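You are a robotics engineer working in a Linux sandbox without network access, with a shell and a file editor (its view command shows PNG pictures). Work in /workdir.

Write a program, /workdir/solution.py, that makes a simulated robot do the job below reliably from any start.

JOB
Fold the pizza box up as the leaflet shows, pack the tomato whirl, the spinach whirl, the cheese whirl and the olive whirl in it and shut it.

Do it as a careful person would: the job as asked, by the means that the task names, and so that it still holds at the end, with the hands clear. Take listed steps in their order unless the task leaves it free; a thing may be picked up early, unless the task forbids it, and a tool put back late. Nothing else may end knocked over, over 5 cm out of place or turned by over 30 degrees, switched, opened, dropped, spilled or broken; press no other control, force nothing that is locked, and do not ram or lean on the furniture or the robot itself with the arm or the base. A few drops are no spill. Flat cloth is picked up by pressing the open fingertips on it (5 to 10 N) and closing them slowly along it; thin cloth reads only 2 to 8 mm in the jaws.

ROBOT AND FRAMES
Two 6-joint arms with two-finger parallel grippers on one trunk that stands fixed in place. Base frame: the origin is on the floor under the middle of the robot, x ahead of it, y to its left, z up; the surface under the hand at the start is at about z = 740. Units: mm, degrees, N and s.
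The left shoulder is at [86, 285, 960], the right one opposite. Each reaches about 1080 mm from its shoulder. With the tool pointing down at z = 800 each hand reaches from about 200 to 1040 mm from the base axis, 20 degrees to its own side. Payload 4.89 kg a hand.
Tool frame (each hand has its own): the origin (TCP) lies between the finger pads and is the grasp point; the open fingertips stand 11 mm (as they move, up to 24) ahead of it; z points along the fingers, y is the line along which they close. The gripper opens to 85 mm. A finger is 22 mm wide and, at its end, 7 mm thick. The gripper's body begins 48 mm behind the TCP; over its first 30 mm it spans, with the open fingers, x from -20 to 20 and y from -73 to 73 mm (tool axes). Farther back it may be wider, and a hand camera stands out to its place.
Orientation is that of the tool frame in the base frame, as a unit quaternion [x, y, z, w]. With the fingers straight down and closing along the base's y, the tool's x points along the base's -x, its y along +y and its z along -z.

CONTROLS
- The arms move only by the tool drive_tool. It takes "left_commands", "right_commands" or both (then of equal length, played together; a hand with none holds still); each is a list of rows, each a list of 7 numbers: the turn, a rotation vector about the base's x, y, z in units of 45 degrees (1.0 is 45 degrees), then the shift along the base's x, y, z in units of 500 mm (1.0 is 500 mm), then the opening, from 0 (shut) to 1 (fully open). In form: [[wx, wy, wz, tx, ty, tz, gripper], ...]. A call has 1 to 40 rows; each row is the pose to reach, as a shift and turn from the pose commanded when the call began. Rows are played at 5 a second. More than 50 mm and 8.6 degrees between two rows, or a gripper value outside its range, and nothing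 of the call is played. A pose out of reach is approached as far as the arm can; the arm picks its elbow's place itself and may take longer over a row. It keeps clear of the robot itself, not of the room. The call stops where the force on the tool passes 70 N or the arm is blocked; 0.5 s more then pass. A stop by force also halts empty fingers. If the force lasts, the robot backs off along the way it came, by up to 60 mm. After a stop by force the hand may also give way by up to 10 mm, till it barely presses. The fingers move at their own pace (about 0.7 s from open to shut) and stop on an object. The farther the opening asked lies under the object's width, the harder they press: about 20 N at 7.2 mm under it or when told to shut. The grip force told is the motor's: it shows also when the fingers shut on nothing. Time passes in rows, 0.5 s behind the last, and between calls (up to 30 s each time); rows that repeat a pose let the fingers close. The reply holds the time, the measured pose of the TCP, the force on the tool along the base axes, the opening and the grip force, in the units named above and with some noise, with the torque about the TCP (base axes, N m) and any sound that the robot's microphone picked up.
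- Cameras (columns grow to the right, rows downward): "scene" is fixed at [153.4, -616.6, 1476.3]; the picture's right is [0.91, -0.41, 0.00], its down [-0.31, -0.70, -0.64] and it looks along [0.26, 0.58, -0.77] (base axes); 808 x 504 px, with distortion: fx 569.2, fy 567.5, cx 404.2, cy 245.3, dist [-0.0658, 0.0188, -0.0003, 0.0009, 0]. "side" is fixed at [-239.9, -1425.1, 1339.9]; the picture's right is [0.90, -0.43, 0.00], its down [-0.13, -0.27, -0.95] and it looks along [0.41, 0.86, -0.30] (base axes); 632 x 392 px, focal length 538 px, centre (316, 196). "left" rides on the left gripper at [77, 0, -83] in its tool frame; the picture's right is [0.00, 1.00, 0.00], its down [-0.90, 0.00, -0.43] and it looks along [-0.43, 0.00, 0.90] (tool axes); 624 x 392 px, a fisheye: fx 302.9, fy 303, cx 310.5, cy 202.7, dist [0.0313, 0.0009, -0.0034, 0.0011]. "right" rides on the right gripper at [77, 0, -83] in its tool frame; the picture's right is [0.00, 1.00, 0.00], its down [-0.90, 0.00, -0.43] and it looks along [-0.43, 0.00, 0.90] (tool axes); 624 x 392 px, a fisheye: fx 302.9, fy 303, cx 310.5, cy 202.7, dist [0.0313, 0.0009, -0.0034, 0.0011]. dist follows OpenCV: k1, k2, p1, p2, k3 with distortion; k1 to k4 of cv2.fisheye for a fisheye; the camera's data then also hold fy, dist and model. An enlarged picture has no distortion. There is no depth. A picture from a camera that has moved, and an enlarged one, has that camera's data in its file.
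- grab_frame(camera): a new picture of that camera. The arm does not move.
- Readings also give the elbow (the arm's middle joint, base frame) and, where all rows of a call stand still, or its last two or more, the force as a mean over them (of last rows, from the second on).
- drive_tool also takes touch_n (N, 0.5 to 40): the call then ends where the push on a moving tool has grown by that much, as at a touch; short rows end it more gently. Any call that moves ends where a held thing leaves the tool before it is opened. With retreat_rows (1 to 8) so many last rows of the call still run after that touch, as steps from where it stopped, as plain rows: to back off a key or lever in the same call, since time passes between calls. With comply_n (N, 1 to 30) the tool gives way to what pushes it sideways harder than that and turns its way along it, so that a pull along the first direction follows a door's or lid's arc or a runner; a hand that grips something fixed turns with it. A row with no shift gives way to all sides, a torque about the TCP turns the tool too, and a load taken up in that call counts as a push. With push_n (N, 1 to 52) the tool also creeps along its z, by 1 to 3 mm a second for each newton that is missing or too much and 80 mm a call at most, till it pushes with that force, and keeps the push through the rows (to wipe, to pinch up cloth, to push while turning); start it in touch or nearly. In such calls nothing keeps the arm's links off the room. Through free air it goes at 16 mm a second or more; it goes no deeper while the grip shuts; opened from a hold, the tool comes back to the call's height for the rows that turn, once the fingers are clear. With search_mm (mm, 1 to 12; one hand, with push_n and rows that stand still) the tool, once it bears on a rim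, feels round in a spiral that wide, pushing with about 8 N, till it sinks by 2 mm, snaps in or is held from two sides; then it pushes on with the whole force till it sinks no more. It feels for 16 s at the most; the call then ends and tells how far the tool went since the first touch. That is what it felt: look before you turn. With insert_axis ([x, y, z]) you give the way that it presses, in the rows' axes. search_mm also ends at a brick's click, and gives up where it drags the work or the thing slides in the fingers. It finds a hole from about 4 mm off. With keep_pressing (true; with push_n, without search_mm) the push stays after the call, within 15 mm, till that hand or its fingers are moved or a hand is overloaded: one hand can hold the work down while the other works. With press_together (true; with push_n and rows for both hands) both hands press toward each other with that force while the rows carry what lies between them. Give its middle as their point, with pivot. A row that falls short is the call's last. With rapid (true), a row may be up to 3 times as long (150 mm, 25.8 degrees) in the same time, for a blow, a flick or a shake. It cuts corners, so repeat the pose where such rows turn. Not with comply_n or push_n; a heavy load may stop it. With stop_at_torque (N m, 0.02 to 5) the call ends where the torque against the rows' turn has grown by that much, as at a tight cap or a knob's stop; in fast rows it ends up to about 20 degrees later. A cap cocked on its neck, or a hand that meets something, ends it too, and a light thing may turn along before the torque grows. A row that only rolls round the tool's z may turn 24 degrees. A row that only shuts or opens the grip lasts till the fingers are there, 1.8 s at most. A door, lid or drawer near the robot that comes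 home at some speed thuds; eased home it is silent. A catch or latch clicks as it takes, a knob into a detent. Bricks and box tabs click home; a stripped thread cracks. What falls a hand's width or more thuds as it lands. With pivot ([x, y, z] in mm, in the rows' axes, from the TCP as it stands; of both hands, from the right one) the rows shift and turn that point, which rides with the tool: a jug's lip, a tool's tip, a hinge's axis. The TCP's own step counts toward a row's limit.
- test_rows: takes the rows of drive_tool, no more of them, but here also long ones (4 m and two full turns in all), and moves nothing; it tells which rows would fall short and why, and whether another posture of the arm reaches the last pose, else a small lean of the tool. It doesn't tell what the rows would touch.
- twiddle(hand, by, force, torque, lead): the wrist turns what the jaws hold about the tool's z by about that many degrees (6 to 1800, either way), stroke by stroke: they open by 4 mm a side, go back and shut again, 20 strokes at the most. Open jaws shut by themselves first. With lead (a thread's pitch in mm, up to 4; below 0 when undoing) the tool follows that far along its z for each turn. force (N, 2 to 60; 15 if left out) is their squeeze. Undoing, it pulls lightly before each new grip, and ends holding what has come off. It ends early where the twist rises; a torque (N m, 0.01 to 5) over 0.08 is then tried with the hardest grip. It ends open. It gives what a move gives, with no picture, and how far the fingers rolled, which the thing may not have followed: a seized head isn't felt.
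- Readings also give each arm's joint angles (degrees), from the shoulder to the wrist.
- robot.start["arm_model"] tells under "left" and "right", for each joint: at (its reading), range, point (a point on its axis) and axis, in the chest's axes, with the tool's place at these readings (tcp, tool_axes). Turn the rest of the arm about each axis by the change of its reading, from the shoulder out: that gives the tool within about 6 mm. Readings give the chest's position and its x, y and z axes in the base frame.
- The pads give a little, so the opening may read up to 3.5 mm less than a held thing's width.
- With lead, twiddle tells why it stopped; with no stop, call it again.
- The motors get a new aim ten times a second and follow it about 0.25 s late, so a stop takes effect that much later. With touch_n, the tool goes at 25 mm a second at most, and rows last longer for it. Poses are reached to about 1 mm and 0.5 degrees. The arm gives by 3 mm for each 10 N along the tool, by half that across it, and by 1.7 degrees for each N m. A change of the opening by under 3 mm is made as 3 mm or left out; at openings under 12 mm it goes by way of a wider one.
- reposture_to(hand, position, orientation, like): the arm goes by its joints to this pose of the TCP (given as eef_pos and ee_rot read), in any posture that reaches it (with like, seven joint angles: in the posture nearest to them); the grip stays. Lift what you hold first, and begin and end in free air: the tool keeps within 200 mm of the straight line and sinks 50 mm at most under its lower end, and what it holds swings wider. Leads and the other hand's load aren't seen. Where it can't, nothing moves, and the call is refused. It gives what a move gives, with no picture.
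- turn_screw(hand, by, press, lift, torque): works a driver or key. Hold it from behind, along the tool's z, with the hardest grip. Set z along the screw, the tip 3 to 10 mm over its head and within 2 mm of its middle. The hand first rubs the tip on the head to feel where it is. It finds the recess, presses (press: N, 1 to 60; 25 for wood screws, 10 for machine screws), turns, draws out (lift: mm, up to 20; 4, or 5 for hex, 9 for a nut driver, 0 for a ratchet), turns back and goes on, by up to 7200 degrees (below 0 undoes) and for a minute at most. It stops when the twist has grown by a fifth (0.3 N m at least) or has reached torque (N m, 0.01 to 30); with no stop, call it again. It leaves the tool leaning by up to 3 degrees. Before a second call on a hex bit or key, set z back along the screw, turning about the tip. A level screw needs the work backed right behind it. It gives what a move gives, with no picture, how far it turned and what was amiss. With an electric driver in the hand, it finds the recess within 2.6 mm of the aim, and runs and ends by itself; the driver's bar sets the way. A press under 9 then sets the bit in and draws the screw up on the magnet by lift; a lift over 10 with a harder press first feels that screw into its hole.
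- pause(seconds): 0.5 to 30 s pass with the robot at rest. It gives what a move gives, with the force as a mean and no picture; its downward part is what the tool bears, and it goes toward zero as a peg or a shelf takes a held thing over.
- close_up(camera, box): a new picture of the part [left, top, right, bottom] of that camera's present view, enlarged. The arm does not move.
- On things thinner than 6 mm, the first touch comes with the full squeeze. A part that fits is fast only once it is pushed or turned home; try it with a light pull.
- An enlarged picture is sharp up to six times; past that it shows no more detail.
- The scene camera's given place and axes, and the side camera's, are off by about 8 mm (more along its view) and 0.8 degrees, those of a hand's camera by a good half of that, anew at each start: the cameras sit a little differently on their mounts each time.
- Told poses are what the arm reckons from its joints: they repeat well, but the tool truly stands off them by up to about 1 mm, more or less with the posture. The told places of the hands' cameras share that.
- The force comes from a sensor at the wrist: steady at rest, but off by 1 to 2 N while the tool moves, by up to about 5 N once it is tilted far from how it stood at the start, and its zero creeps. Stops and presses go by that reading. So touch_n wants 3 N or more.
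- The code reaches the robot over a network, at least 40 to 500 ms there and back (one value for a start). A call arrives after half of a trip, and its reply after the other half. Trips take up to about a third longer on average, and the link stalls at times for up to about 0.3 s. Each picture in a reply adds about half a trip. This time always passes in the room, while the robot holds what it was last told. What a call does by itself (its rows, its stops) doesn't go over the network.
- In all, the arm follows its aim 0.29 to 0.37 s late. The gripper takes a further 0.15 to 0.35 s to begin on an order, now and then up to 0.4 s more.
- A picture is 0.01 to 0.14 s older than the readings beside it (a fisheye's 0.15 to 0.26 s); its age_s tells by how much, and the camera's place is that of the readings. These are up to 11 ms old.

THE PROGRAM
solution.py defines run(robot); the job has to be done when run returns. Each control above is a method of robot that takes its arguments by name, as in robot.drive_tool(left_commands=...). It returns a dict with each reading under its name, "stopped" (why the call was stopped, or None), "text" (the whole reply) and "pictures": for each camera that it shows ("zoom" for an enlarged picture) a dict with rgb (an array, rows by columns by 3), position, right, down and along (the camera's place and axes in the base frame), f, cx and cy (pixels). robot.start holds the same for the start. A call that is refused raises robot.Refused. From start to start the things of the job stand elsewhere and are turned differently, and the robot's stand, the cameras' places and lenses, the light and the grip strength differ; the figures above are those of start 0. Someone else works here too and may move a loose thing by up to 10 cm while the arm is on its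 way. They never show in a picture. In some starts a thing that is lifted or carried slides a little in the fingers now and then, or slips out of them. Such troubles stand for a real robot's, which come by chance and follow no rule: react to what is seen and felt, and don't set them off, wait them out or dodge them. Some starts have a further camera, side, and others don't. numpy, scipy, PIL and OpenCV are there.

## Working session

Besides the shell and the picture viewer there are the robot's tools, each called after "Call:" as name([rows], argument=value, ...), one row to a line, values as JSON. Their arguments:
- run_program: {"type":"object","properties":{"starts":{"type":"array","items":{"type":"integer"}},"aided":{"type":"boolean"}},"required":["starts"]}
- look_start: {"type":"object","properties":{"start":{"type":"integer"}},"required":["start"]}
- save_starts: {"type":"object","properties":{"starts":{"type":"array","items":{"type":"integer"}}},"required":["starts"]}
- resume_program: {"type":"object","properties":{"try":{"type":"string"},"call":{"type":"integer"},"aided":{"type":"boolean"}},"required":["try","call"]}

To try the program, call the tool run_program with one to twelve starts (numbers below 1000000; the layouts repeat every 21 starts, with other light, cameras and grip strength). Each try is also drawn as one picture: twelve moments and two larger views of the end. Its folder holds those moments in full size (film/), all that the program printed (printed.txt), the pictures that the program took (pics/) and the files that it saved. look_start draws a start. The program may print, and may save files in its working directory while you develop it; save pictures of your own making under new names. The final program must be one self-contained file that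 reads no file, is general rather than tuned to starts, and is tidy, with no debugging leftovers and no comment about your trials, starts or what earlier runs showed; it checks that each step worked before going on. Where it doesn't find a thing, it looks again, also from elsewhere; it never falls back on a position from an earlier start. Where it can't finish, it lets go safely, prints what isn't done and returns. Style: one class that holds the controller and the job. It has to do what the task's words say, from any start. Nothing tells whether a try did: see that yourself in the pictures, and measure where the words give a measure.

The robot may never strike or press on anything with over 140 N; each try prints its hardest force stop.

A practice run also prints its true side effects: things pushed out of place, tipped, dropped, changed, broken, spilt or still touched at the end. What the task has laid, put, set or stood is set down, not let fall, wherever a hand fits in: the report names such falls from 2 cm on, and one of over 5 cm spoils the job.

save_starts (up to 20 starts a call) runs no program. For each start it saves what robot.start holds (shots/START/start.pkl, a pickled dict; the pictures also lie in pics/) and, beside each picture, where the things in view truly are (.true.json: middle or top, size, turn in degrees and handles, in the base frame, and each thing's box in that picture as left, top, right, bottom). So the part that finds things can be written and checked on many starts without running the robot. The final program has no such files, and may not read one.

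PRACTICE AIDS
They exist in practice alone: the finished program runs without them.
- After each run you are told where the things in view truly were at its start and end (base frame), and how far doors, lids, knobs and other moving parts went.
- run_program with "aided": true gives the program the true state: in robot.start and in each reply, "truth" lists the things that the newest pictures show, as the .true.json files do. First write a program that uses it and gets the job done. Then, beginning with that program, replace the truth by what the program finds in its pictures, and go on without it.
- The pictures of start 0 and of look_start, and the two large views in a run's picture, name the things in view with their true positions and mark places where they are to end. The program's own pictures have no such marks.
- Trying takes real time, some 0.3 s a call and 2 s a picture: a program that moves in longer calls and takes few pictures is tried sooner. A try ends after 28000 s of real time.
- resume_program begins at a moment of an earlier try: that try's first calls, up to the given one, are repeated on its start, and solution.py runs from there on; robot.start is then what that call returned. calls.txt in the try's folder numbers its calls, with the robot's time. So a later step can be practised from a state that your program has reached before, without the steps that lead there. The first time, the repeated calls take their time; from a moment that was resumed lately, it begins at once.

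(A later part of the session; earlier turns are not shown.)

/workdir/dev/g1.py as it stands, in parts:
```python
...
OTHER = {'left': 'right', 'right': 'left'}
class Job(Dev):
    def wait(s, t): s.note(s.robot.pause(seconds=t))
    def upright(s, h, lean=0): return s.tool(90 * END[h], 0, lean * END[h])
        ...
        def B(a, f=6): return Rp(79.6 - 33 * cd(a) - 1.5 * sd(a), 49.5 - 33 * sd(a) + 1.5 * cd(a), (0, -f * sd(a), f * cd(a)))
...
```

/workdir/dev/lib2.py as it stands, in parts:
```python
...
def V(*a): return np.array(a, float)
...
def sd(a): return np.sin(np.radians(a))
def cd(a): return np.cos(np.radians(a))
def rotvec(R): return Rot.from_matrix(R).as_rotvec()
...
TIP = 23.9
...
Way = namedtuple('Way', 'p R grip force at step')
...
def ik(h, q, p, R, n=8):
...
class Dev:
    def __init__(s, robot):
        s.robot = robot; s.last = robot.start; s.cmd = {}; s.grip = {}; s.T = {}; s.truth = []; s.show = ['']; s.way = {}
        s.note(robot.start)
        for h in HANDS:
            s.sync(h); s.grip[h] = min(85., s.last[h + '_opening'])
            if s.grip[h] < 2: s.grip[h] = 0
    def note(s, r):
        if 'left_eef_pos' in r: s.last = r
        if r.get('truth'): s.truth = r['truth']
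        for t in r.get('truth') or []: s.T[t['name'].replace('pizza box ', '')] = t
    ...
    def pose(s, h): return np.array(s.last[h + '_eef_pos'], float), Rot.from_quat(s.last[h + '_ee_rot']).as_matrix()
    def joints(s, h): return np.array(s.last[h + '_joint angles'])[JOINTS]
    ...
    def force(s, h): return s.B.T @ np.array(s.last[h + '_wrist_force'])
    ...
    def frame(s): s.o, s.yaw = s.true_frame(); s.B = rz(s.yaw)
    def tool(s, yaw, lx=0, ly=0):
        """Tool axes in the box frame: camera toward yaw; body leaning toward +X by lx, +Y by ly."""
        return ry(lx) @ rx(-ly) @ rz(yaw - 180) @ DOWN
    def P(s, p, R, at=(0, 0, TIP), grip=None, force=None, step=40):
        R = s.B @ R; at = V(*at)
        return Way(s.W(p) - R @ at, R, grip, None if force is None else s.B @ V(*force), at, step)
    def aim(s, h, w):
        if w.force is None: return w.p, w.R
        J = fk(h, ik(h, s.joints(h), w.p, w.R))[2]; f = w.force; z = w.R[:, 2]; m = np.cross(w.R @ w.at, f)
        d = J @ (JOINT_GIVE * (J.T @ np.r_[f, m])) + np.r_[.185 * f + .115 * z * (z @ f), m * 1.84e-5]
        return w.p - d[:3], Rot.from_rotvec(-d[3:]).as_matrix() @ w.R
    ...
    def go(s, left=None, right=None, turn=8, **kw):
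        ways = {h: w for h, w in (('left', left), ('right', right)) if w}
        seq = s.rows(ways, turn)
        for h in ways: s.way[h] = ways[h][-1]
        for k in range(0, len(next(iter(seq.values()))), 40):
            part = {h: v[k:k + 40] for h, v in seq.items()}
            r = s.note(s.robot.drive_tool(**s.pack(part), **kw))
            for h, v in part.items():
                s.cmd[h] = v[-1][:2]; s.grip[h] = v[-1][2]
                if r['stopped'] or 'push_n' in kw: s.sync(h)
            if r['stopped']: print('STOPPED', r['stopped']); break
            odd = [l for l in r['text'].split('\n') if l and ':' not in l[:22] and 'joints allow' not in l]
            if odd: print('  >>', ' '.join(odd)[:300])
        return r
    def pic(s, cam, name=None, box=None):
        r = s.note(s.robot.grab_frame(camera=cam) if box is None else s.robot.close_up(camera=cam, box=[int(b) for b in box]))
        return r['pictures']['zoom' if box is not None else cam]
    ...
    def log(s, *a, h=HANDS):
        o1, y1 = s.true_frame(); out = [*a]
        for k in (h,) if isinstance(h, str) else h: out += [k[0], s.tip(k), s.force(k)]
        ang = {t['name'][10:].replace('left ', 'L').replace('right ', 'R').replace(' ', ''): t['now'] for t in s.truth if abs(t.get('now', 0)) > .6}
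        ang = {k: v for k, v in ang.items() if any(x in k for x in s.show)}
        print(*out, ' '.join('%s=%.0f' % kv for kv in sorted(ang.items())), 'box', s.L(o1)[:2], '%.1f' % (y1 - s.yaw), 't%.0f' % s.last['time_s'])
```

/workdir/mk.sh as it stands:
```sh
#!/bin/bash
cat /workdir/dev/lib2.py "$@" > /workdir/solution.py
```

Call:
resume_program(try="021_start5", call=44, aided=true)

```text
start 5: the program ran to its end; ended at 166 s after 21 calls; force stops 0; side effects: none; picture: runs/025_start5/film.png
truly, at the start (base frame, mm): pizza box middle [621.0, -59.0, 741.0], turned 176.0 degrees; tomato whirl middle [577.0, 349.0, 761.0], turned 125.0 degrees; pizza box inside top [621.0, -61.0, 743.0], turned 176.0 degrees; spinach whirl middle [626.0, 279.0, 761.0], turned -165.0 degrees; cheese whirl middle [651.0, 401.0, 761.0], turned -95.0 degrees; olive whirl middle [700.0, 330.0, 761.0], turned -25.0 degrees; cooling board middle [638.0, 340.0, 745.0], turned 125.0 degrees; pizza box right side middle [516.0, -52.0, 741.0], turned to 0.0 degrees (shut 90.0, open 0.0); pizza box right back ear middle [509.0, -162.0, 741.0], turned to 0.0 degrees (shut 90.0, open 0.0); pizza box back wall middle [614.0, -170.0, 741.0], turned to -0.0 degrees (shut 90.0, open 0.0); pizza box right front ear middle [524.0, 60.0, 741.0], turned to -0.0 degrees (shut 90.0, open 0.0); pizza box front wall middle [629.0, 51.0, 741.0], turned to -0.0 degrees (shut 90.0, open 0.0); pizza box wall top middle [631.0, 78.0, 741.0], turned to -0.0 degrees (shut 90.0, open 0.0); pizza box left side middle [727.0, -67.0, 741.0], turned to 0.0 degrees (shut 90.0, open 0.0); pizza box inner wall middle [633.0, 105.0, 741.0], turned to 0.0 degrees (shut 90.0, open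 0.0); pizza box left back ear middle [719.0, -177.0, 741.0], turned to 0.0 degrees (shut 90.0, open 0.0)
truly, at the end (base frame, mm): pizza box middle [619.0, -58.0, 741.0], turned 175.0 degrees; tomato whirl middle [577.0, 349.0, 761.0], turned 125.0 degrees; pizza box inside top [619.0, -60.0, 743.0], turned 175.0 degrees; spinach whirl middle [626.0, 279.0, 761.0], turned -165.0 degrees; cheese whirl middle [651.0, 401.0, 761.0], turned -95.0 degrees; olive whirl middle [700.0, 330.0, 761.0], turned -25.0 degrees; pizza box wall top middle [626.0, 25.0, 790.0], turned to 89.4 degrees (shut 90.0, open 0.0); pizza box right front ear middle [574.0, 29.0, 766.0], turned to 89.6 degrees (shut 90.0, open 0.0); pizza box front wall middle [626.0, 28.0, 766.0], turned to 89.4 degrees (shut 90.0, open 0.0); pizza box inner wall middle [626.0, 21.0, 766.0], turned to 89.8 degrees (shut 90.0, open 0.0); pizza box left back ear middle [667.0, -150.0, 766.0], turned to 80.7 degrees (shut 90.0, open 0.0); pizza box right back ear middle [557.0, -141.0, 766.0], turned to 81.4 degrees (shut 90.0, open 0.0); pizza box left front ear middle [679.0, 21.0, 766.0], turned to 89.6 degrees (shut 90.0, open 0.0); pizza box left side middle [701.0, -65.0, 766.0], turned to 89.2 degrees (shut 90.0, open 0.0); pizza box back wall middle [610.0, -169.0, 742.0], turned to 0.0 degrees (shut 90.0, open 0.0); pizza box right side middle [538.0, -51.0, 766.0], turned to 89.2 degrees (shut 90.0, open 0.0)
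truly, parts that move: pizza box right side turns from 90 (shut) to 0 (open) degrees: 0 at the start, 0 to 89.2 on the way, 89.2 at the end; pizza box right back ear turns from 90 (shut) to 0 (open) degrees: 0 at the start, 0 to 81.5 on the way, 81.4 at the end; pizza box back wall turns from 90 (shut) to 0 (open) degrees: -0 at the start, -2 to 0.5 on the way, 0 at the end; pizza box right front ear turns from 90 (shut) to 0 (open) degrees: -0 at the start, -0 to 95.7 on the way, 89.6 at the end; pizza box front wall turns from 90 (shut) to 0 (open) degrees: -0 at the start, -0 to 91.4 on the way, 89.4 at the end; pizza box wall top turns from 90 (shut) to 0 (open) degrees: -0 at the start, -0 to 90.1 on the way, 89.4 at the end; pizza box left side turns from 90 (shut) to 0 (open) degrees: 0 at the start, 0 to 89.2 on the way, 89.2 at the end; pizza box inner wall turns from 90 (shut) to 0 (open) degrees: 0 at the start, 0 to 118.7 on the way, 89.8 at the end
ide=80 frontwall=91 innerwall=83 walltop=20 box [ 0.8 -0.1] -0.2 t147
down 10 l [-42.2  88.9  53.5] [0.6 2.4 8.8] r [-41.8  48.1  45. ] [ 1.6 -0.4  8.5] Lfrontear=93 Lside=81 frontwall=91 innerwall=89 walltop=21 box [ 0.8 -0.1] -0.2 t148
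down 20 l [-42.2  88.7  53.4] [ 0.3  2.2 10.3] r [-41.8  49.5  40.5] [ 1.3 -1.  12.3] Lfrontear=92 Lside=82 frontwall=91 innerwall=94 walltop=22 box [ 0.8 -0.1] -0.2 t149
down 30 l [-42.2  88.5  53.3] [ 0.7  5.1 12.2] r [-41.9  51.3  36.2] [-0.8 -5.3 14.7] Lfrontear=92 Lside=83 frontwall=91 innerwall=98 walltop=24 box [ 0.8 -0.1] -0.2 t151
down 40 l [-42.2  87.9  52.9] [ 1.1  4.6 12.5] r [-41.4  53.8  31.5] [-0.7 -9.  15.7] Lfrontear=92 Lside=84 frontwall=91 innerwall=103 walltop=28 box [ 0.8 -0.1] -0.2 t152
down 50 l [-42.2  87.4  52.6] [ 0.9  7.1 16.6] r [-41.6  57.1  27.4] [  1.5 -12.6  15.9] Lfrontear=92 Lside=85 frontwall=91 innerwall=106 walltop=33 box [ 0.8 -0.1] -0.2 t153
down 60 l [-42.   86.7  52.3] [ 0.4  6.7 19.1] r [-41.6  61.4  23.1] [  1.1 -13.3  10.6] Lfrontear=92 Lside=86 frontwall=91 innerwall=108 walltop=41 box [ 0.8 -0.1] -0.2 t154
down 70 l [-42.4  86.6  51.9] [-0.9  5.8 19.2] r [-41.8  67.5  19.2] [  2.6 -10.6   5. ] Lfrontear=90 Lside=87 frontwall=90 innerwall=109 walltop=50 box [ 0.8 -0.1] -0.2 t155
down 80 l [-42.5  86.2  51.6] [ 0.7  5.4 19.5] r [-41.5  72.5  17.5] [  4.1 -14.2   4.1] Lfrontear=90 Lside=87 frontwall=90 innerwall=112 walltop=57 box [ 0.6 -0.2] -0.2 t156
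down 90 l [-42.1  85.5  51.4] [ 1.   3.3 19.6] r [-40.8  79.1  17.5] [  4.3 -13.1   2.5] Lfrontear=90 Lside=88 frontwall=90 innerwall=119 walltop=61 box [ 0.4 -0.2] -0.2 t158
press 22 l [-42.1  85.8  51.6] [-1.   4.2 25.3] r [-40.9  79.2  17.3] [  4.1 -11.4   3. ] Lfrontear=90 Lside=88 frontwall=90 innerwall=116 walltop=63 box [ 0.  -0.2] -0.7 t159
press 10 l [-42.1  85.5  51.8] [ 0.2  6.4 32.4] r [-40.6  79.2  17.3] [ 6.1 -9.1  2.4] Lfrontear=90 Lside=88 frontwall=90 innerwall=109 walltop=71 box [ 0.  -0.2] -0.7 t160
off l [-43.2  85.1  51. ] [-2.  -4.8 31.8] r [-42.1  50.5  19.6] [1.3 0.2 1. ] Lfrontear=90 Lside=89 backwall=-1 frontwall=89 innerwall=98 walltop=81 box [-0.9 -1.9] -0.5 t162
flat l [-43.1  85.9  50.7] [-4.6 -2.7 40.1] r [-42.5  20.8  39.5] [ 0.8 -1.2 -0.1] Lfrontear=90 Lside=89 backwall=-2 frontwall=90 innerwall=90 walltop=90 box [-0.9 -1.9] -0.5 t163
free l [-42.  119.1 147.5] [-1.3 -1.  -0.3] r [  0.9 -61.2 149.5] [-0.2 -1.   0.2] Lfrontear=90 Lside=89 frontwall=89 innerwall=90 walltop=89 box [-2.1  0.7] -0.7 t166
```

```bash
cd /workdir
tail -4 runs/025_start5/calls.txt
python3 - <<'EOF'
import re
s=open('/workdir/dev/lib2.py').read()
s=s.replace("odd = [l for l in r['text'].split('\\n') if l and ':' not in l[:22] and 'joints allow' not in l]",
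 "odd = [l for l in r['text'].split('\\n') if l and not l.startswith(('left_', 'right_', 'time_s', 'chest')) and 'joints allow' not in l]")
open('/workdir/dev/lib2.py','w').write(s)
EOF
cat > dev/g3.py <<'EOF'
class Job(Job):
    def press(s, h, y, z=2.2, push=None, step=40):
        return s.P((0, y, z), s.upright(h, 20), (11, 0, TIP), grip=0, force=push, step=step)
    def fold(s, h, c, e, r, R, top, yh, N=18, hold=6):
        o = OTHER[h]; c, e = V(*c, 0), V(*e, 0); at = (0, 5.5 * np.sign(R[:, 1] @ -e), TIP)
        def Q(d, z, f=None, step=40): return s.P(c + e * d + V(0, 0, z), R, at, 0, None if f is None else e * f[0] + V(0, 0, f[1]), step)
        def A(a, r, n, m): return Q(r * cd(a) + 1.5 * sd(a), 1.5 + r * sd(a) - 1.5 * cd(a), (n * cd(a) + m * sd(a), n * sd(a) - m * cd(a)))
        def H(f): return s.press(o, yh, push=-e * f + V(0, 0, 42))
        s.go(**{h: [Q(r + 8, 90), Q(r + 8, 8), Q(r + 8, 0, (0, 3), 5)]})
        arc = list(range(5, 81, 5))
        s.go(**{h: [Q(r, 0, (0, 3), 5), Q(r, 0, (N, 2), 4)] + [A(a, r, N - a / 16, 5.5 * min(1, a / 22)) for a in arc],
                o: [H(0), H(N * .8)] + [H(.8 * (N - a / 16) * cd(a) + 4 * sd(a)) for a in arc]}); s.log('arc')
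        s.go(**{h: [A(a, r - 7, 0, 4.5) for a in np.linspace(88, top, 9)]}); s.log('over', h=h)
        s.wait(hold)
        s.go(**{h: [A(a, r - 7, 0, 0) for a in np.linspace(top, 75, 7)] + [Q(25, 45), Q(25, 90)], o: [H(0)]}); s.log('free', h=h)
def run(robot):
    d = Job(robot); d.pic('scene'); d.pic('left'); d.frame(); d.show = ['wing', 'flap', 'lid', 'backwall']
    d.go(right=[d.P((0, -300, 150), d.upright('right'), grip=0)], left=[d.press('left', -170, 150)])
    d.pic('right'); print([t['name'][10:] for t in d.truth]); d.frame()
    d.go(left=[d.press('left', -170, 14), d.press('left', -170, push=(0, 0, 42), step=8)])
    d.fold('right', (77.2, -238), (1, 0), 39.3, d.upright('right'), 152, -170)
    d.fold('right', (-77.2, -238), (-1, 0), 39.3, d.upright('right'), 152, -170)
    d.fold('right', (0, -297.7), (0, -1), 39.3, d.tool(180), 172, -170)
    d.pic('right')
EOF
./mk.sh dev/g1.py dev/g3.py
```

```text
62 163.0 s drive_tool
63 165.8 s drive_tool
64 166.0 s grab_frame
65 166.3 s grab_frame
```

Call:
resume_program(try="025_start5", call=63, aided=true)

```text
start 5: the program ran to its end; ended at 235 s after 21 calls; force stops 0; side effects: pizza box lid is still touched; picture: runs/026_start5/film.png
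truly, at the start (base frame, mm): pizza box middle [621.0, -59.0, 741.0], turned 176.0 degrees; tomato whirl middle [577.0, 349.0, 761.0], turned 125.0 degrees; pizza box inside top [621.0, -61.0, 743.0], turned 176.0 degrees; spinach whirl middle [626.0, 279.0, 761.0], turned -165.0 degrees; cheese whirl middle [651.0, 401.0, 761.0], turned -95.0 degrees; olive whirl middle [700.0, 330.0, 761.0], turned -25.0 degrees; cooling board middle [638.0, 340.0, 745.0], turned 125.0 degrees; pizza box right side middle [516.0, -52.0, 741.0], turned to 0.0 degrees (shut 90.0, open 0.0); pizza box right back ear middle [509.0, -162.0, 741.0], turned to 0.0 degrees (shut 90.0, open 0.0); pizza box back wall middle [614.0, -170.0, 741.0], turned to -0.0 degrees (shut 90.0, open 0.0); pizza box right front ear middle [524.0, 60.0, 741.0], turned to -0.0 degrees (shut 90.0, open 0.0); pizza box front wall middle [629.0, 51.0, 741.0], turned to -0.0 degrees (shut 90.0, open 0.0); pizza box wall top middle [631.0, 78.0, 741.0], turned to -0.0 degrees (shut 90.0, open 0.0); pizza box left side middle [727.0, -67.0, 741.0], turned to 0.0 degrees (shut 90.0, open 0.0); pizza box inner wall middle [633.0, 105.0, 741.0], turned to 0.0 degrees (shut 90.0, open 0.0); pizza box left back ear middle [719.0, -177.0, 741.0], turned to 0.0 degrees (shut 90.0, open 0.0)
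truly, at the end (base frame, mm): pizza box middle [620.0, -58.0, 742.0], turned 175.0 degrees; tomato whirl middle [577.0, 349.0, 761.0], turned 125.0 degrees; pizza box inside top [620.0, -60.0, 743.0], turned 175.0 degrees; spinach whirl middle [626.0, 279.0, 761.0], turned -165.0 degrees; cheese whirl middle [651.0, 401.0, 761.0], turned -95.0 degrees; olive whirl middle [700.0, 330.0, 761.0], turned -25.0 degrees; pizza box lid middle [602.0, -274.0, 741.0], turned to 0.3 degrees (shut 90.0, open 0.0); pizza box back wall middle [610.0, -169.0, 741.0], turned to -0.2 degrees (shut 90.0, open 0.0); pizza box right lid wing middle [524.0, -271.0, 760.0], turned to 88.0 degrees (shut 90.0, open 0.0); pizza box left lid wing middle [679.0, -284.0, 760.0], turned to 86.8 degrees (shut 90.0, open 0.0); pizza box right back ear middle [557.0, -141.0, 766.0], turned to 81.4 degrees (shut 90.0, open 0.0); pizza box lid flap middle [595.0, -351.0, 761.0], turned to 102.0 degrees (shut 90.0, open 0.0); pizza box left back ear middle [667.0, -150.0, 766.0], turned to 80.7 degrees (shut 90.0, open 0.0); pizza box right side middle [538.0, -52.0, 766.0], turned to 89.1 degrees (shut 90.0, open 0.0); pizza box left side middle [701.0, -65.0, 766.0], turned to 89.1 degrees (shut 90.0, open 0.0); pizza box inner wall middle [626.0, 21.0, 766.0], turned to 89.9 degrees (shut 90.0, open 0.0)
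truly, parts that move: pizza box right side turns from 90 (shut) to 0 (open) degrees: 0 at the start, 0 to 89.2 on the way, 89.1 at the end; pizza box right back ear turns from 90 (shut) to 0 (open) degrees: 0 at the start, 0 to 81.5 on the way, 81.4 at the end; pizza box back wall turns from 90 (shut) to 0 (open) degrees: -0 at the start, -2 to 0.5 on the way, -0.2 at the end; pizza box right front ear turns from 90 (shut) to 0 (open) degrees: -0 at the start, -0 to 95.7 on the way, 89.6 at the end; pizza box front wall turns from 90 (shut) to 0 (open) degrees: -0 at the start, -0 to 91.4 on the way, 89.4 at the end; pizza box wall top turns from 90 (shut) to 0 (open) degrees: -0 at the start, -0 to 90.1 on the way, 89.4 at the end; pizza box left side turns from 90 (shut) to 0 (open) degrees: 0 at the start, 0 to 89.2 on the way, 89.1 at the end; pizza box inner wall turns from 90 (shut) to 0 (open) degrees: 0 at the start, 0 to 118.7 on the way, 89.9 at the end
['', 'rl', 'inside', 'irl', 'rl', 'l', 'lid flap', 'lid', 'right back ear', 'left back ear', 'back wall', 'right lid wing', 'left lid wing', 'right side', 'left side', 'wall top']
arc l [  -1.6 -168.9    2.6] [-7.8 -2.2 46.5] r [  83.5 -239.    39.3] [ 6.3 -2.3 11.1] Llidwing=81 box [ 0.3 -0.2] -0.0 t180
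over r [  47.9 -238.9   18.1] [ 1.6 -0.5  3.7] Llidwing=152 box [ 0.6 -0.2] -0.1 t183
free r [ 101.6 -238.9   90.9] [-0.2 -0.5 -0.4] Llidwing=87 box [ 0.8 -0.2] -0.2 t193
arc l [  -1.5 -168.9    2.5] [ 4.8 -1.6 47.8] r [ -85.6 -239.4   38.6] [-7.1 -0.8  8.2] Llidwing=87 Rlidwing=75 box [ 0.5 -0.5] 0.1 t201
over r [ -49.  -239.    18.6] [-0.6 -1.2  4.6] Llidwing=87 Rlidwing=149 box [ 0.5 -0.5] 0.1 t204
free r [-103.4 -238.7   90.6] [-0.6 -1.1 -0.2] Llidwing=87 Rlidwing=88 box [ 0.5 -0.5] 0.1 t213
arc l [  -1.4 -169.     2.5] [-0.8  4.5 46.4] r [  -0.9 -304.9   39.1] [ 0.2 -5.7 10.2] Llidwing=87 Rlidwing=88 lidflap=79 box [ 0.8 -0.4] 0.1 t222
over r [  -0.9 -266.1    7. ] [-0.3 -0.4  2.9] Llidwing=87 Rlidwing=88 lidflap=172 box [ 0.8 -0.4] 0.1 t225
free r [  -1.  -323.7   90.6] [-0.4 -0.3 -0.8] Llidwing=87 Rlidwing=88 lidflap=102 box [ 0.9 -0.4] 0.3 t235
```

```bash
cd /workdir
tail -3 runs/026_start5/calls.txt
cat > dev/h4.py <<'EOF'
class Job(Job):
    def corner(s, y=88, z=50.5, f=None, step=40): return s.P((0, y, z), s.tool(90, 0, 35), (0, 0, TIP), 0, f, step)
def run(robot):
    d = s = Job(robot); d.pic('scene'); d.pic('right'); d.frame(); d.show = ['wing', 'flap', 'lid', 'backwall', 'Lside', 'Lback']
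    R = s.upright('right')
    def Q(y, z, f=None, step=40): return s.P((0, y, z), R, (-11, 0, TIP), 0, None if f is None else (0, *f), step)
    s.go(left=[s.press('left', -170, 110), s.corner(95, 110), s.corner(92, 60), s.corner(f=(0, 0, 25), step=4)], right=[Q(-310, 90)]); s.log('corner')
    def A(a, n, m, r=212.7): return Q(-86.5 - r * cd(a) - 1.5 * sd(a), 1.5 + r * sd(a) - 1.5 * cd(a) - a / 6, (-n * cd(a) - m * sd(a), n * sd(a) - m * cd(a)), 15)
    s.go(right=[Q(-310, 8), Q(-310, 0, (0, 3), 5), Q(-299.2, 0, (0, 3), 5), Q(-299.2, 0, (-7, 2), 3)], left=[s.corner(f=(0, 0, 25))] * 3 + [s.corner(f=(0, 6, 25))]); s.log('push')
    for a0 in (0, 30, 60):
        s.go(right=[A(a, np.interp(a, (30, 60), (7, 0)), 1.3) for a in range(a0 + 5, a0 + 31, 5)]); s.log('arc', h='right')
    def C(p, r=140, f=1.5): return Q(-86.5 + r * cd(p) - 1.5 * sd(p), 49.5 + r * sd(p) + 1.5 * cd(p), (-f * sd(p), f * cd(p)), 15)
    for p0 in (90, 60, 45, 30, 20, 10, 5):
        p1 = {90: 60, 60: 45, 45: 30, 30: 20, 20: 10, 10: 5, 5: 0}[p0]
        s.go(right=[C(p) for p in np.linspace(p0, p1, 5)[1:]]); s.log('shut', p1, h='right')
        if np.abs(s.force('right')).max() > 20: break
    s.go(right=[C(0, f=10)]); s.log('home', h='right'); s.wait(6)
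    s.go(right=[C(5), C(20), Q(0, 200)]); s.log('free', h='right')
    s.go(left=[s.corner(95, 60), s.corner(130, 150)]); s.wait(10); s.log('end'); s.pic('left'); s.pic('scene')
EOF
./mk.sh dev/g1.py dev/g3.py dev/h4.py
```

```text
82 231.8 s pause
83 234.7 s drive_tool
84 234.9 s grab_frame
```

Call:
resume_program(try="026_start5", call=83, aided=true)

```text
start 5: the program ran to its end; ended at 291 s after 21 calls; force stops 1, the hardest at 75 N; side effects: none; picture: runs/027_start5/film.png
truly, at the start (base frame, mm): pizza box middle [621.0, -59.0, 741.0], turned 176.0 degrees; tomato whirl middle [577.0, 349.0, 761.0], turned 125.0 degrees; pizza box inside top [621.0, -61.0, 743.0], turned 176.0 degrees; spinach whirl middle [626.0, 279.0, 761.0], turned -165.0 degrees; cheese whirl middle [651.0, 401.0, 761.0], turned -95.0 degrees; olive whirl middle [700.0, 330.0, 761.0], turned -25.0 degrees; cooling board middle [638.0, 340.0, 745.0], turned 125.0 degrees; pizza box right side middle [516.0, -52.0, 741.0], turned to 0.0 degrees (shut 90.0, open 0.0); pizza box right back ear middle [509.0, -162.0, 741.0], turned to 0.0 degrees (shut 90.0, open 0.0); pizza box back wall middle [614.0, -170.0, 741.0], turned to -0.0 degrees (shut 90.0, open 0.0); pizza box right front ear middle [524.0, 60.0, 741.0], turned to -0.0 degrees (shut 90.0, open 0.0); pizza box front wall middle [629.0, 51.0, 741.0], turned to -0.0 degrees (shut 90.0, open 0.0); pizza box wall top middle [631.0, 78.0, 741.0], turned to -0.0 degrees (shut 90.0, open 0.0); pizza box left side middle [727.0, -67.0, 741.0], turned to 0.0 degrees (shut 90.0, open 0.0); pizza box inner wall middle [633.0, 105.0, 741.0], turned to 0.0 degrees (shut 90.0, open 0.0); pizza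 box left back ear middle [719.0, -177.0, 741.0], turned to 0.0 degrees (shut 90.0, open 0.0)
truly, at the end (base frame, mm): pizza box middle [615.0, -83.0, 742.0], turned 175.0 degrees; tomato whirl middle [577.0, 349.0, 761.0], turned 125.0 degrees; pizza box inside top [615.0, -85.0, 744.0], turned 175.0 degrees; spinach whirl middle [626.0, 279.0, 761.0], turned -165.0 degrees; cheese whirl middle [651.0, 401.0, 761.0], turned -95.0 degrees; olive whirl middle [700.0, 330.0, 761.0], turned -25.0 degrees; pizza box wall top middle [623.0, 0.0, 790.0], turned to 88.8 degrees (shut 90.0, open 0.0); pizza box front wall middle [623.0, 3.0, 766.0], turned to 89.4 degrees (shut 90.0, open 0.0); pizza box inner wall middle [622.0, -4.0, 766.0], turned to 90.3 degrees (shut 90.0, open 0.0); pizza box left side middle [696.0, -91.0, 766.0], turned to 89.2 degrees (shut 90.0, open 0.0); pizza box right side middle [533.0, -76.0, 766.0], turned to 89.2 degrees (shut 90.0, open 0.0); pizza box left back ear middle [662.0, -175.0, 767.0], turned to 80.5 degrees (shut 90.0, open 0.0); pizza box right back ear middle [552.0, -165.0, 767.0], turned to 81.2 degrees (shut 90.0, open 0.0); pizza box back wall middle [605.0, -194.0, 742.0], turned to -1.9 degrees (shut 90.0, open 0.0); pizza box left lid wing middle [674.0, -295.0, 792.0], turned to 86.8 degrees (shut 90.0, open 0.0); pizza box right lid wing middle [519.0, -281.0, 792.0], turned to 88.0 degrees (shut 90.0, open 0.0)
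truly, parts that move: pizza box right side turns from 90 (shut) to 0 (open) degrees: 0 at the start, 0 to 89.2 on the way, 89.2 at the end; pizza box right back ear turns from 90 (shut) to 0 (open) degrees: 0 at the start, 0 to 81.4 on the way, 81.2 at the end; pizza box back wall turns from 90 (shut) to 0 (open) degrees: -0 at the start, -1.9 to 12.1 on the way, -1.9 at the end; pizza box right front ear turns from 90 (shut) to 0 (open) degrees: -0 at the start, -0 to 89.6 on the way, 89.6 at the end; pizza box front wall turns from 90 (shut) to 0 (open) degrees: -0 at the start, -0 to 90.6 on the way, 89.4 at the end; pizza box wall top turns from 90 (shut) to 0 (open) degrees: -0 at the start, -0 to 89.4 on the way, 88.8 at the end; pizza box left side turns from 90 (shut) to 0 (open) degrees: 0 at the start, 0 to 89.2 on the way, 89.2 at the end; pizza box inner wall turns from 90 (shut) to 0 (open) degrees: 0 at the start, 0 to 90.3 on the way, 90.3 at the end
88 lidflap=102 box [-1.6 -3.5] -0.4 t242
  >> stops so far: 1, the hardest at 75 N
push l [-1.4 92.8 42.7] [ 1.  11.3  3.6] r [   0.3 -301.5    0.2] [ -0.6 -17.1   2.4] Llidwing=87 Lside=89 Rlidwing=88 backwall=1 lidflap=111 box [-1.2 -2.9] -0.3 t244
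  >> stops so far: 1, the hardest at 75 N
arc r [   0.1 -269.9  101. ] [ 0.1 -5.8  2.4] Llidwing=87 Lside=89 Rlidwing=88 backwall=1 lid=38 lidflap=102 box [-1.7 -6.5] -0.4 t248
  >> stops so far: 1, the hardest at 75 N
arc r [  -0.6 -192.7  176.5] [-0.6 -1.3 -0.3] Llidwing=87 Lside=89 Rlidwing=88 backwall=12 lid=58 lidflap=102 box [ -2.2 -12. ] -0.5 t252
  >> stops so far: 1, the hardest at 75 N
arc r [ -0.5 -86.1 200.5] [-0.4 -0.6 -0.3] Lbackear=80 Llidwing=87 Lside=89 Rlidwing=88 backwall=-2 box [ -3.  -25.3] -0.7 t255
  >> stops so far: 1, the hardest at 75 N
shut 60 r [ -1.2 -16.9 172.6] [-0.5 -1.  -0.2] Lbackear=80 Llidwing=87 Lside=89 Rlidwing=88 backwall=-2 box [ -3.  -25.3] -0.7 t258
  >> stops so far: 1, the hardest at 75 N
shut 45 r [ -0.7  13.1 150.9] [-0.  -1.   0.2] Lbackear=80 Llidwing=87 Lside=89 Rlidwing=88 backwall=-2 box [ -3.  -25.3] -0.7 t260
  >> stops so far: 1, the hardest at 75 N
shut 30 r [ -0.6  34.9 121.4] [-0.1 -1.  -0.4] Lbackear=80 Llidwing=87 Lside=89 backwall=-2 lid=25 box [ -3.  -25.3] -0.7 t261
  >> stops so far: 1, the hardest at 75 N
shut 20 r [-1.  45.5 99.1] [-0.4 -0.9  0. ] Lbackear=80 Llidwing=87 Lside=89 backwall=-2 lid=25 box [ -3.  -25.3] -0.7 t263
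  >> stops so far: 1, the hardest at 75 N
shut 10 r [-1.2 52.5 75.7] [-0.5 -0.4 -0.3] Lbackear=80 Llidwing=87 Lside=89 backwall=-2 lid=25 box [ -3.  -25.3] -0.7 t265
  >> stops so far: 1, the hardest at 75 N
shut 5 r [-0.5 53.5 63.6] [-0.3 -0.7 -0.1] Lbackear=80 Llidwing=87 Lside=89 backwall=-2 lid=25 box [ -3.  -25.3] -0.7 t266
  >> stops so far: 1, the hardest at 75 N
shut 0 r [-0.9 54.8 51.9] [-0.2 -0.9 -0.4] Lbackear=80 Llidwing=87 Lside=89 backwall=-2 lid=25 box [ -3.  -25.3] -0.7 t268
  >> stops so far: 1, the hardest at 75 N
home r [-2.5 53.8 47.2] [-0.7 -0.8 -0.5] Lbackear=80 Llidwing=87 Lside=89 backwall=-2 lid=25 box [ -3.  -25.3] -0.7 t269
  >> stops so far: 1, the hardest at 75 N
free r [ -1.    1.  201.4] [-0.3 -0.5 -0.3] Lbackear=80 Llidwing=87 Lside=89 Rlidwing=88 backwall=-2 box [ -3.  -25.3] -0.7 t278
  >> stops so far: 1, the hardest at 75 N
end l [  0.1 131.5 152.8] [ 1.7 -2.8  0.7] r [ -0.8   1.3 201.5] [-0.4 -0.4 -0.4] Lbackear=80 Llidwing=87 Lside=89 Rlidwing=88 backwall=-2 box [ -3.  -25.3] -0.7 t291
```

```bash
cd /workdir && head -8 runs/027_start5/printed.txt | cut -c1-300; tail -24 runs/027_start5/calls.txt | head -8
```

```text
STOPPED stopped in row 28 (left hand): the force on the tool passed its limit at 75 N (the readings are from after the stop); the commanded pose is now the measured one
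corner l [-2.3 94.3 40.2] [ 1.5 -3.2 -1.1] r [   0.9 -310.7   89.5] [-0.1 -0.9 -0.4] Llidwing=87 Lside=89 Rlidwing=88 lidflap=102 box [-1.6 -3.5] -0.4 t242
  >> stops so far: 1, the hardest at 75 N
push l [-1.4 92.8 42.7] [ 1.  11.3  3.6] r [   0.3 -301.5    0.2] [ -0.6 -17.1   2.4] Llidwing=87 Lside=89 Rlidwing=88 backwall=1 lidflap=111 box [-1.2 -2.9] -0.3 t244
  >> stops so far: 1, the hardest at 75 N
arc r [   0.1 -269.9  101. ] [ 0.1 -5.8  2.4] Llidwing=87 Lside=89 Rlidwing=88 backwall=1 lid=38 lidflap=102 box [-1.7 -6.5] -0.4 t248
  >> stops so far: 1, the hardest at 75 N
arc r [  -0.6 -192.7  176.5] [-0.6 -1.3 -0.3] Llidwing=87 Lside=89 Rlidwing=88 backwall=12 lid=58 lidflap=102 box [ -2.2 -12. ] -0.5 t252
81 225.1 s drive_tool
82 231.8 s pause
83 234.7 s drive_tool
84 234.9 s grab_frame
85 235.2 s grab_frame
86 241.8 s drive_tool
87 244.5 s drive_tool
88 247.8 s drive_tool
```

View /workdir/runs/027_start5/film.png

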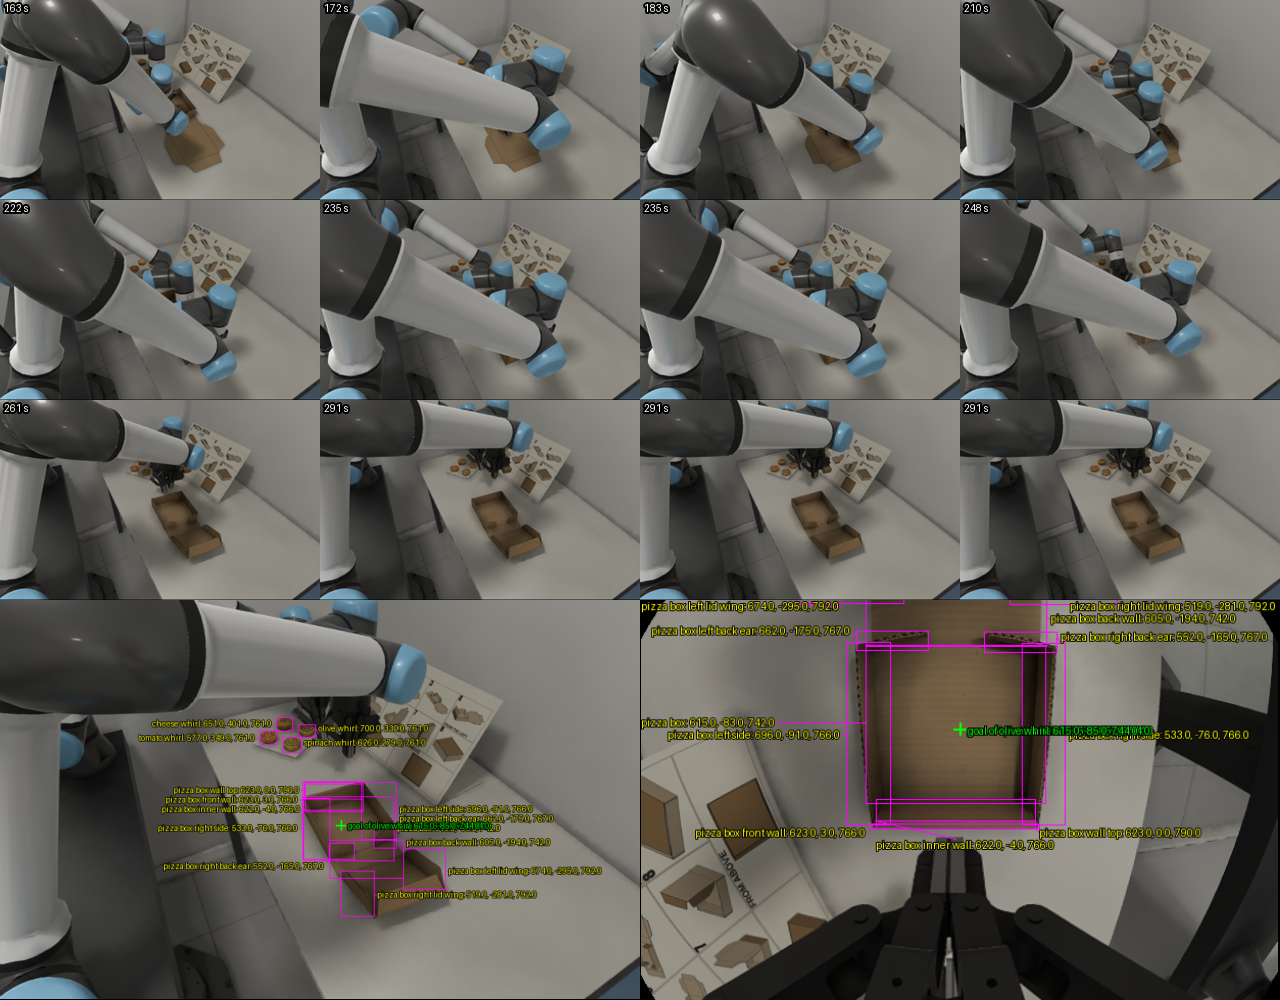

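```bash
cd /workdir && sed -i "s/if l and not l.startswith(('left_', 'right_', 'time_s', 'chest'))/if l and not l.startswith(('left_', 'right_', 'time_s', 'chest', 'stops so'))/" dev/lib2.py
cat > dev/h5.py <<'EOF'
class Job(Job):
    def corner(s, y=88, z=50.5, f=None, step=40): return s.P((0, y, z), s.tool(90, 0, 35), (0, 0, TIP), 0, f, step)
def run(robot):
    d = s = Job(robot); d.pic('scene'); d.pic('right'); d.frame(); d.show = ['backwall', 'Lside']
    R = s.upright('right')
    def Q(y, z, f=None, step=40): return s.P((0, y, z), R, (-11, 0, TIP), 0, None if f is None else (0, *f), step)
    w = s.corner(f=(0, 0, 25)); p, Ra = s.aim('left', w); print('offset', s.B.T @ (p - w.p), np.degrees(rotvec(Ra @ w.R.T)), s.joints('left'), ik('left', s.joints('left'), w.p, w.R))
    s.go(left=[s.press('left', -170, 110), s.corner(95, 110), s.corner(92, 60)], right=[Q(-310, 90)]); s.log('above'); print(s.joints('left'))
    w = s.corner(f=(0, 0, 25)); p, Ra = s.aim('left', w); print('offset', s.B.T @ (p - w.p), np.degrees(rotvec(Ra @ w.R.T)))
    for f in (0, 8, 16, 25):
        s.go(left=[s.corner(f=(0, 0, f), step=4)]); s.log('corner', f, h='left')
EOF
./mk.sh dev/g1.py dev/g3.py dev/h5.py
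```

```text
(no output)
```

Call:
resume_program(try="026_start5", call=83, aided=true)

```text
start 5: the program ran to its end; ended at 247 s after 7 calls; force stops 1, the hardest at 72 N; side effects: none; picture: runs/028_start5/film.png
truly, at the start (base frame, mm): pizza box middle [621.0, -59.0, 741.0], turned 176.0 degrees; tomato whirl middle [577.0, 349.0, 761.0], turned 125.0 degrees; pizza box inside top [621.0, -61.0, 743.0], turned 176.0 degrees; spinach whirl middle [626.0, 279.0, 761.0], turned -165.0 degrees; cheese whirl middle [651.0, 401.0, 761.0], turned -95.0 degrees; olive whirl middle [700.0, 330.0, 761.0], turned -25.0 degrees; cooling board middle [638.0, 340.0, 745.0], turned 125.0 degrees; pizza box right side middle [516.0, -52.0, 741.0], turned to 0.0 degrees (shut 90.0, open 0.0); pizza box right back ear middle [509.0, -162.0, 741.0], turned to 0.0 degrees (shut 90.0, open 0.0); pizza box back wall middle [614.0, -170.0, 741.0], turned to -0.0 degrees (shut 90.0, open 0.0); pizza box right front ear middle [524.0, 60.0, 741.0], turned to -0.0 degrees (shut 90.0, open 0.0); pizza box front wall middle [629.0, 51.0, 741.0], turned to -0.0 degrees (shut 90.0, open 0.0); pizza box wall top middle [631.0, 78.0, 741.0], turned to -0.0 degrees (shut 90.0, open 0.0); pizza box left side middle [727.0, -67.0, 741.0], turned to 0.0 degrees (shut 90.0, open 0.0); pizza box inner wall middle [633.0, 105.0, 741.0], turned to 0.0 degrees (shut 90.0, open 0.0); pizza box left back ear middle [719.0, -177.0, 741.0], turned to 0.0 degrees (shut 90.0, open 0.0)
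truly, at the end (base frame, mm): pizza box middle [619.0, -63.0, 741.0], turned 175.0 degrees; tomato whirl middle [577.0, 349.0, 761.0], turned 125.0 degrees; pizza box inside top [619.0, -64.0, 743.0], turned 175.0 degrees; spinach whirl middle [626.0, 279.0, 761.0], turned -165.0 degrees; cheese whirl middle [651.0, 401.0, 761.0], turned -95.0 degrees; olive whirl middle [700.0, 330.0, 761.0], turned -25.0 degrees; pizza box wall top middle [627.0, 20.0, 790.0], turned to 88.9 degrees (shut 90.0, open 0.0); pizza box inner wall middle [627.0, 17.0, 766.0], turned to 90.2 degrees (shut 90.0, open 0.0); pizza box lid flap middle [592.0, -355.0, 761.0], turned to 101.9 degrees (shut 90.0, open 0.0); pizza box right side middle [538.0, -55.0, 766.0], turned to 89.2 degrees (shut 90.0, open 0.0); pizza box left side middle [701.0, -70.0, 766.0], turned to 89.2 degrees (shut 90.0, open 0.0); pizza box lid middle [599.0, -278.0, 741.0], turned to -0.0 degrees (shut 90.0, open 0.0); pizza box left lid wing middle [677.0, -288.0, 760.0], turned to 86.8 degrees (shut 90.0, open 0.0); pizza box right lid wing middle [522.0, -274.0, 760.0], turned to 88.0 degrees (shut 90.0, open 0.0); pizza box right back ear middle [556.0, -145.0, 766.0], turned to 81.3 degrees (shut 90.0, open 0.0); pizza box left back ear middle [666.0, -155.0, 766.0], turned to 80.6 degrees (shut 90.0, open 0.0)
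truly, parts that move: pizza box right side turns from 90 (shut) to 0 (open) degrees: 0 at the start, 0 to 89.2 on the way, 89.2 at the end; pizza box right back ear turns from 90 (shut) to 0 (open) degrees: 0 at the start, 0 to 81.4 on the way, 81.3 at the end; pizza box back wall turns from 90 (shut) to 0 (open) degrees: -0 at the start, -0.2 to -0 on the way, -0.2 at the end; pizza box right front ear turns from 90 (shut) to 0 (open) degrees: -0 at the start, -0 to -0 on the way, -0 at the end; pizza box front wall turns from 90 (shut) to 0 (open) degrees: -0 at the start, -0 to -0 on the way, -0 at the end; pizza box wall top turns from 90 (shut) to 0 (open) degrees: -0 at the start, -0 to 89.1 on the way, 88.9 at the end; pizza box left side turns from 90 (shut) to 0 (open) degrees: 0 at the start, 0 to 89.2 on the way, 89.2 at the end; pizza box inner wall turns from 90 (shut) to 0 (open) degrees: 0 at the start, 0 to 90.2 on the way, 90.2 at the end
offset [ -2.4   0.4 -12.7] [0.9 0.7 0. ] [ 36.1  56.6  66.9 133.7  73.1 -57.4] [ 10.   37.1 102.2 143.1  55.2 -83.4]
above l [-2.8 95.9 43.6] [-2.3 -0.5 24.5] r [   0.2 -309.4   90.8] [-0.4 -1.1 -0.4] Lside=89 box [-1.7  0.3] -0.3 t242
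[  9.2  37.5 102.7 142.8  54.8 -84.6]
offset [ -2.4   0.4 -12.7] [0.9 0.7 0. ]
corner 0 l [-2.2 94.9 43.2] [-9.2  9.8 46.2] Lside=89 box [-1.  -0.3] -0.7 t243
corner 8 l [-2.  94.8 43.2] [-7.7  8.2 52. ] Lside=89 box [-0.9 -0.6] -0.3 t244
corner 16 l [-1.9 94.7 43. ] [-7.   7.3 61.1] Lside=89 box [-0.9 -0.6] -0.3 t246
STOPPED stopped in row 2 (left hand): the force on the tool passed its limit at 72 N (the readings are from after the stop); the commanded pose is now the measured one
corner 25 l [-1.3 93.5 40.5] [ 0.4 -2.9  0.1] Lside=89 box [-0.6 -4.3] -0.7 t247
```

```bash
cd /workdir && python3 - <<'EOF'
s=open('/workdir/dev/lib2.py').read()
s=s.replace("""            if s.grip[h] < 2: s.grip[h] = 0
""","""            if s.grip[h] < 2: s.grip[h] = 0
            f = np.array(s.last[h + '_wrist_force'])
            if np.linalg.norm(f) > 4: s.cmd[h] = s.aim(h, Way(*s.pose(h), None, f, V(0, 0, TIP), 40))
""")
open('/workdir/dev/lib2.py','w').write(s)
EOF
./mk.sh dev/g1.py dev/g3.py dev/h4.py
```

```text
(no output)
```

Call:
resume_program(try="026_start5", call=83, aided=true)

```text
start 5: the program ran to its end; ended at 291 s after 21 calls; force stops 0; side effects: none; picture: runs/029_start5/film.png
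truly, at the start (base frame, mm): pizza box middle [621.0, -59.0, 741.0], turned 176.0 degrees; tomato whirl middle [577.0, 349.0, 761.0], turned 125.0 degrees; pizza box inside top [621.0, -61.0, 743.0], turned 176.0 degrees; spinach whirl middle [626.0, 279.0, 761.0], turned -165.0 degrees; cheese whirl middle [651.0, 401.0, 761.0], turned -95.0 degrees; olive whirl middle [700.0, 330.0, 761.0], turned -25.0 degrees; cooling board middle [638.0, 340.0, 745.0], turned 125.0 degrees; pizza box right side middle [516.0, -52.0, 741.0], turned to 0.0 degrees (shut 90.0, open 0.0); pizza box right back ear middle [509.0, -162.0, 741.0], turned to 0.0 degrees (shut 90.0, open 0.0); pizza box back wall middle [614.0, -170.0, 741.0], turned to -0.0 degrees (shut 90.0, open 0.0); pizza box right front ear middle [524.0, 60.0, 741.0], turned to -0.0 degrees (shut 90.0, open 0.0); pizza box front wall middle [629.0, 51.0, 741.0], turned to -0.0 degrees (shut 90.0, open 0.0); pizza box wall top middle [631.0, 78.0, 741.0], turned to -0.0 degrees (shut 90.0, open 0.0); pizza box left side middle [727.0, -67.0, 741.0], turned to 0.0 degrees (shut 90.0, open 0.0); pizza box inner wall middle [633.0, 105.0, 741.0], turned to 0.0 degrees (shut 90.0, open 0.0); pizza box left back ear middle [719.0, -177.0, 741.0], turned to 0.0 degrees (shut 90.0, open 0.0)
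truly, at the end (base frame, mm): pizza box middle [619.0, -60.0, 741.0], turned 175.0 degrees; tomato whirl middle [577.0, 349.0, 761.0], turned 125.0 degrees; pizza box inside top [618.0, -62.0, 743.0], turned 175.0 degrees; spinach whirl middle [626.0, 279.0, 761.0], turned -165.0 degrees; cheese whirl middle [651.0, 401.0, 761.0], turned -95.0 degrees; olive whirl middle [700.0, 330.0, 761.0], turned -25.0 degrees; pizza box wall top middle [626.0, 23.0, 790.0], turned to 89.0 degrees (shut 90.0, open 0.0); pizza box front wall middle [626.0, 27.0, 766.0], turned to 89.4 degrees (shut 90.0, open 0.0); pizza box inner wall middle [625.0, 19.0, 766.0], turned to 90.2 degrees (shut 90.0, open 0.0); pizza box left side middle [700.0, -67.0, 766.0], turned to 89.2 degrees (shut 90.0, open 0.0); pizza box right side middle [537.0, -53.0, 766.0], turned to 89.2 degrees (shut 90.0, open 0.0); pizza box left back ear middle [666.0, -152.0, 766.0], turned to 80.6 degrees (shut 90.0, open 0.0); pizza box right back ear middle [556.0, -142.0, 766.0], turned to 81.3 degrees (shut 90.0, open 0.0); pizza box back wall middle [609.0, -170.0, 742.0], turned to 2.3 degrees (shut 90.0, open 0.0); pizza box left lid wing middle [678.0, -281.0, 775.0], turned to 86.8 degrees (shut 90.0, open 0.0); pizza box right lid wing middle [522.0, -268.0, 775.0], turned to 87.9 degrees (shut 90.0, open 0.0)
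truly, parts that move: pizza box right side turns from 90 (shut) to 0 (open) degrees: 0 at the start, 0 to 89.2 on the way, 89.2 at the end; pizza box right back ear turns from 90 (shut) to 0 (open) degrees: 0 at the start, 0 to 81.4 on the way, 81.3 at the end; pizza box back wall turns from 90 (shut) to 0 (open) degrees: -0 at the start, -0.2 to 2.4 on the way, 2.3 at the end; pizza box right front ear turns from 90 (shut) to 0 (open) degrees: -0 at the start, -0 to -0 on the way, -0 at the end; pizza box front wall turns from 90 (shut) to 0 (open) degrees: -0 at the start, -0 to 89.4 on the way, 89.4 at the end; pizza box wall top turns from 90 (shut) to 0 (open) degrees: -0 at the start, -0 to 89.2 on the way, 89 at the end; pizza box left side turns from 90 (shut) to 0 (open) degrees: 0 at the start, 0 to 89.2 on the way, 89.2 at the end; pizza box inner wall turns from 90 (shut) to 0 (open) degrees: 0 at the start, 0 to 90.2 on the way, 90.2 at the end
corner l [-0.6 87.  50.5] [-2.  -1.1 21.2] r [   0.2 -310.1   90.2] [-0.5 -0.6 -0.1] Lbackear=81 Llidwing=87 Lside=89 Rlidwing=88 lidflap=102 box [-1.1  1.4] -0.3 t243
push l [-0.4 87.  50.3] [-1.3  3.7 20.9] r [   0.1 -297.8    0.2] [-1.1 -6.4  2.1] Lbackear=81 Llidwing=87 Lside=89 Rlidwing=88 lidflap=102 box [-1.   0.4] -0.3 t246
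arc r [   0.  -269.6  100.6] [-0.7 -4.6  0.8] Lbackear=81 Llidwing=87 Lside=89 Rlidwing=88 lid=19 lidflap=102 box [-1.   0.4] -0.3 t249
arc r [   0.4 -193.2  176.3] [-0.5 -0.6 -0.6] Lbackear=81 Llidwing=87 Lside=89 Rlidwing=88 lid=6 lidflap=102 box [-0.9 -0.6] -0.3 t252
arc r [ -0.1 -87.1 200. ] [-0.4 -0.5 -0.1] Lbackear=81 Llidwing=87 Lside=89 Rlidwing=88 backwall=2 lid=6 box [-1.  -0.6] -0.5 t255
shut 60 r [  0.3 -16.8 171.4] [-0.6 -0.8 -0.4] Lbackear=81 Llidwing=87 Lside=89 Rlidwing=88 backwall=2 lid=6 box [-1.  -0.6] -0.5 t258
shut 45 r [  0.5  11.9 149.5] [-0.1 -0.5  0.2] Lbackear=81 Llidwing=87 Lside=89 Rlidwing=88 backwall=2 lid=6 box [-1.  -0.8] -0.4 t260
shut 30 r [ -0.2  34.7 120.7] [-0.2 -0.8  0.1] Lbackear=81 Llidwing=87 Lside=89 Rlidwing=88 backwall=2 lid=6 box [-1.3 -0.9] -0.4 t261
shut 20 r [ 0.2 45.2 99. ] [-0.1 -0.9  0. ] Lbackear=81 Llidwing=87 Lside=89 Rlidwing=88 backwall=2 lid=6 box [-1.2 -1.1] -0.6 t263
shut 10 r [ 0.2 51.5 74.9] [-0.2 -0.6 -0.4] Lbackear=81 Llidwing=87 Lside=89 Rlidwing=88 backwall=2 lid=6 box [-1.2 -1.1] -0.6 t265
shut 5 r [ 0.4 53.6 63.2] [-0.1 -0.5 -0.3] Lbackear=81 Llidwing=87 Lside=89 Rlidwing=88 backwall=2 lid=6 box [-1.2 -1.4] -0.6 t266
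shut 0 r [-0. 54. 51.] [-0.4 -1.  -0.2] Lbackear=81 Llidwing=87 Lside=89 Rlidwing=88 backwall=2 lid=6 box [-1.2 -1.4] -0.6 t268
home r [-0.9 52.8 45.8] [-0.5 -0.6  0. ] Lbackear=81 Llidwing=87 Lside=89 Rlidwing=88 backwall=2 lid=6 box [-1.2 -1.6] -0.4 t269
free r [ -0.1   0.3 200.4] [-0.3 -0.4 -0.4] Lbackear=81 Llidwing=87 Lside=89 Rlidwing=88 backwall=2 lid=6 box [-1.2 -1.6] -0.4 t278
end l [  0.9 127.5 154.1] [ 1.4 -3.2  0.4] r [  0.2   0.3 200.5] [-0.4 -0.5 -0.6] Lbackear=81 Llidwing=87 Lside=89 Rlidwing=88 backwall=2 lid=6 box [-1.2 -1.6] -0.4 t291
```

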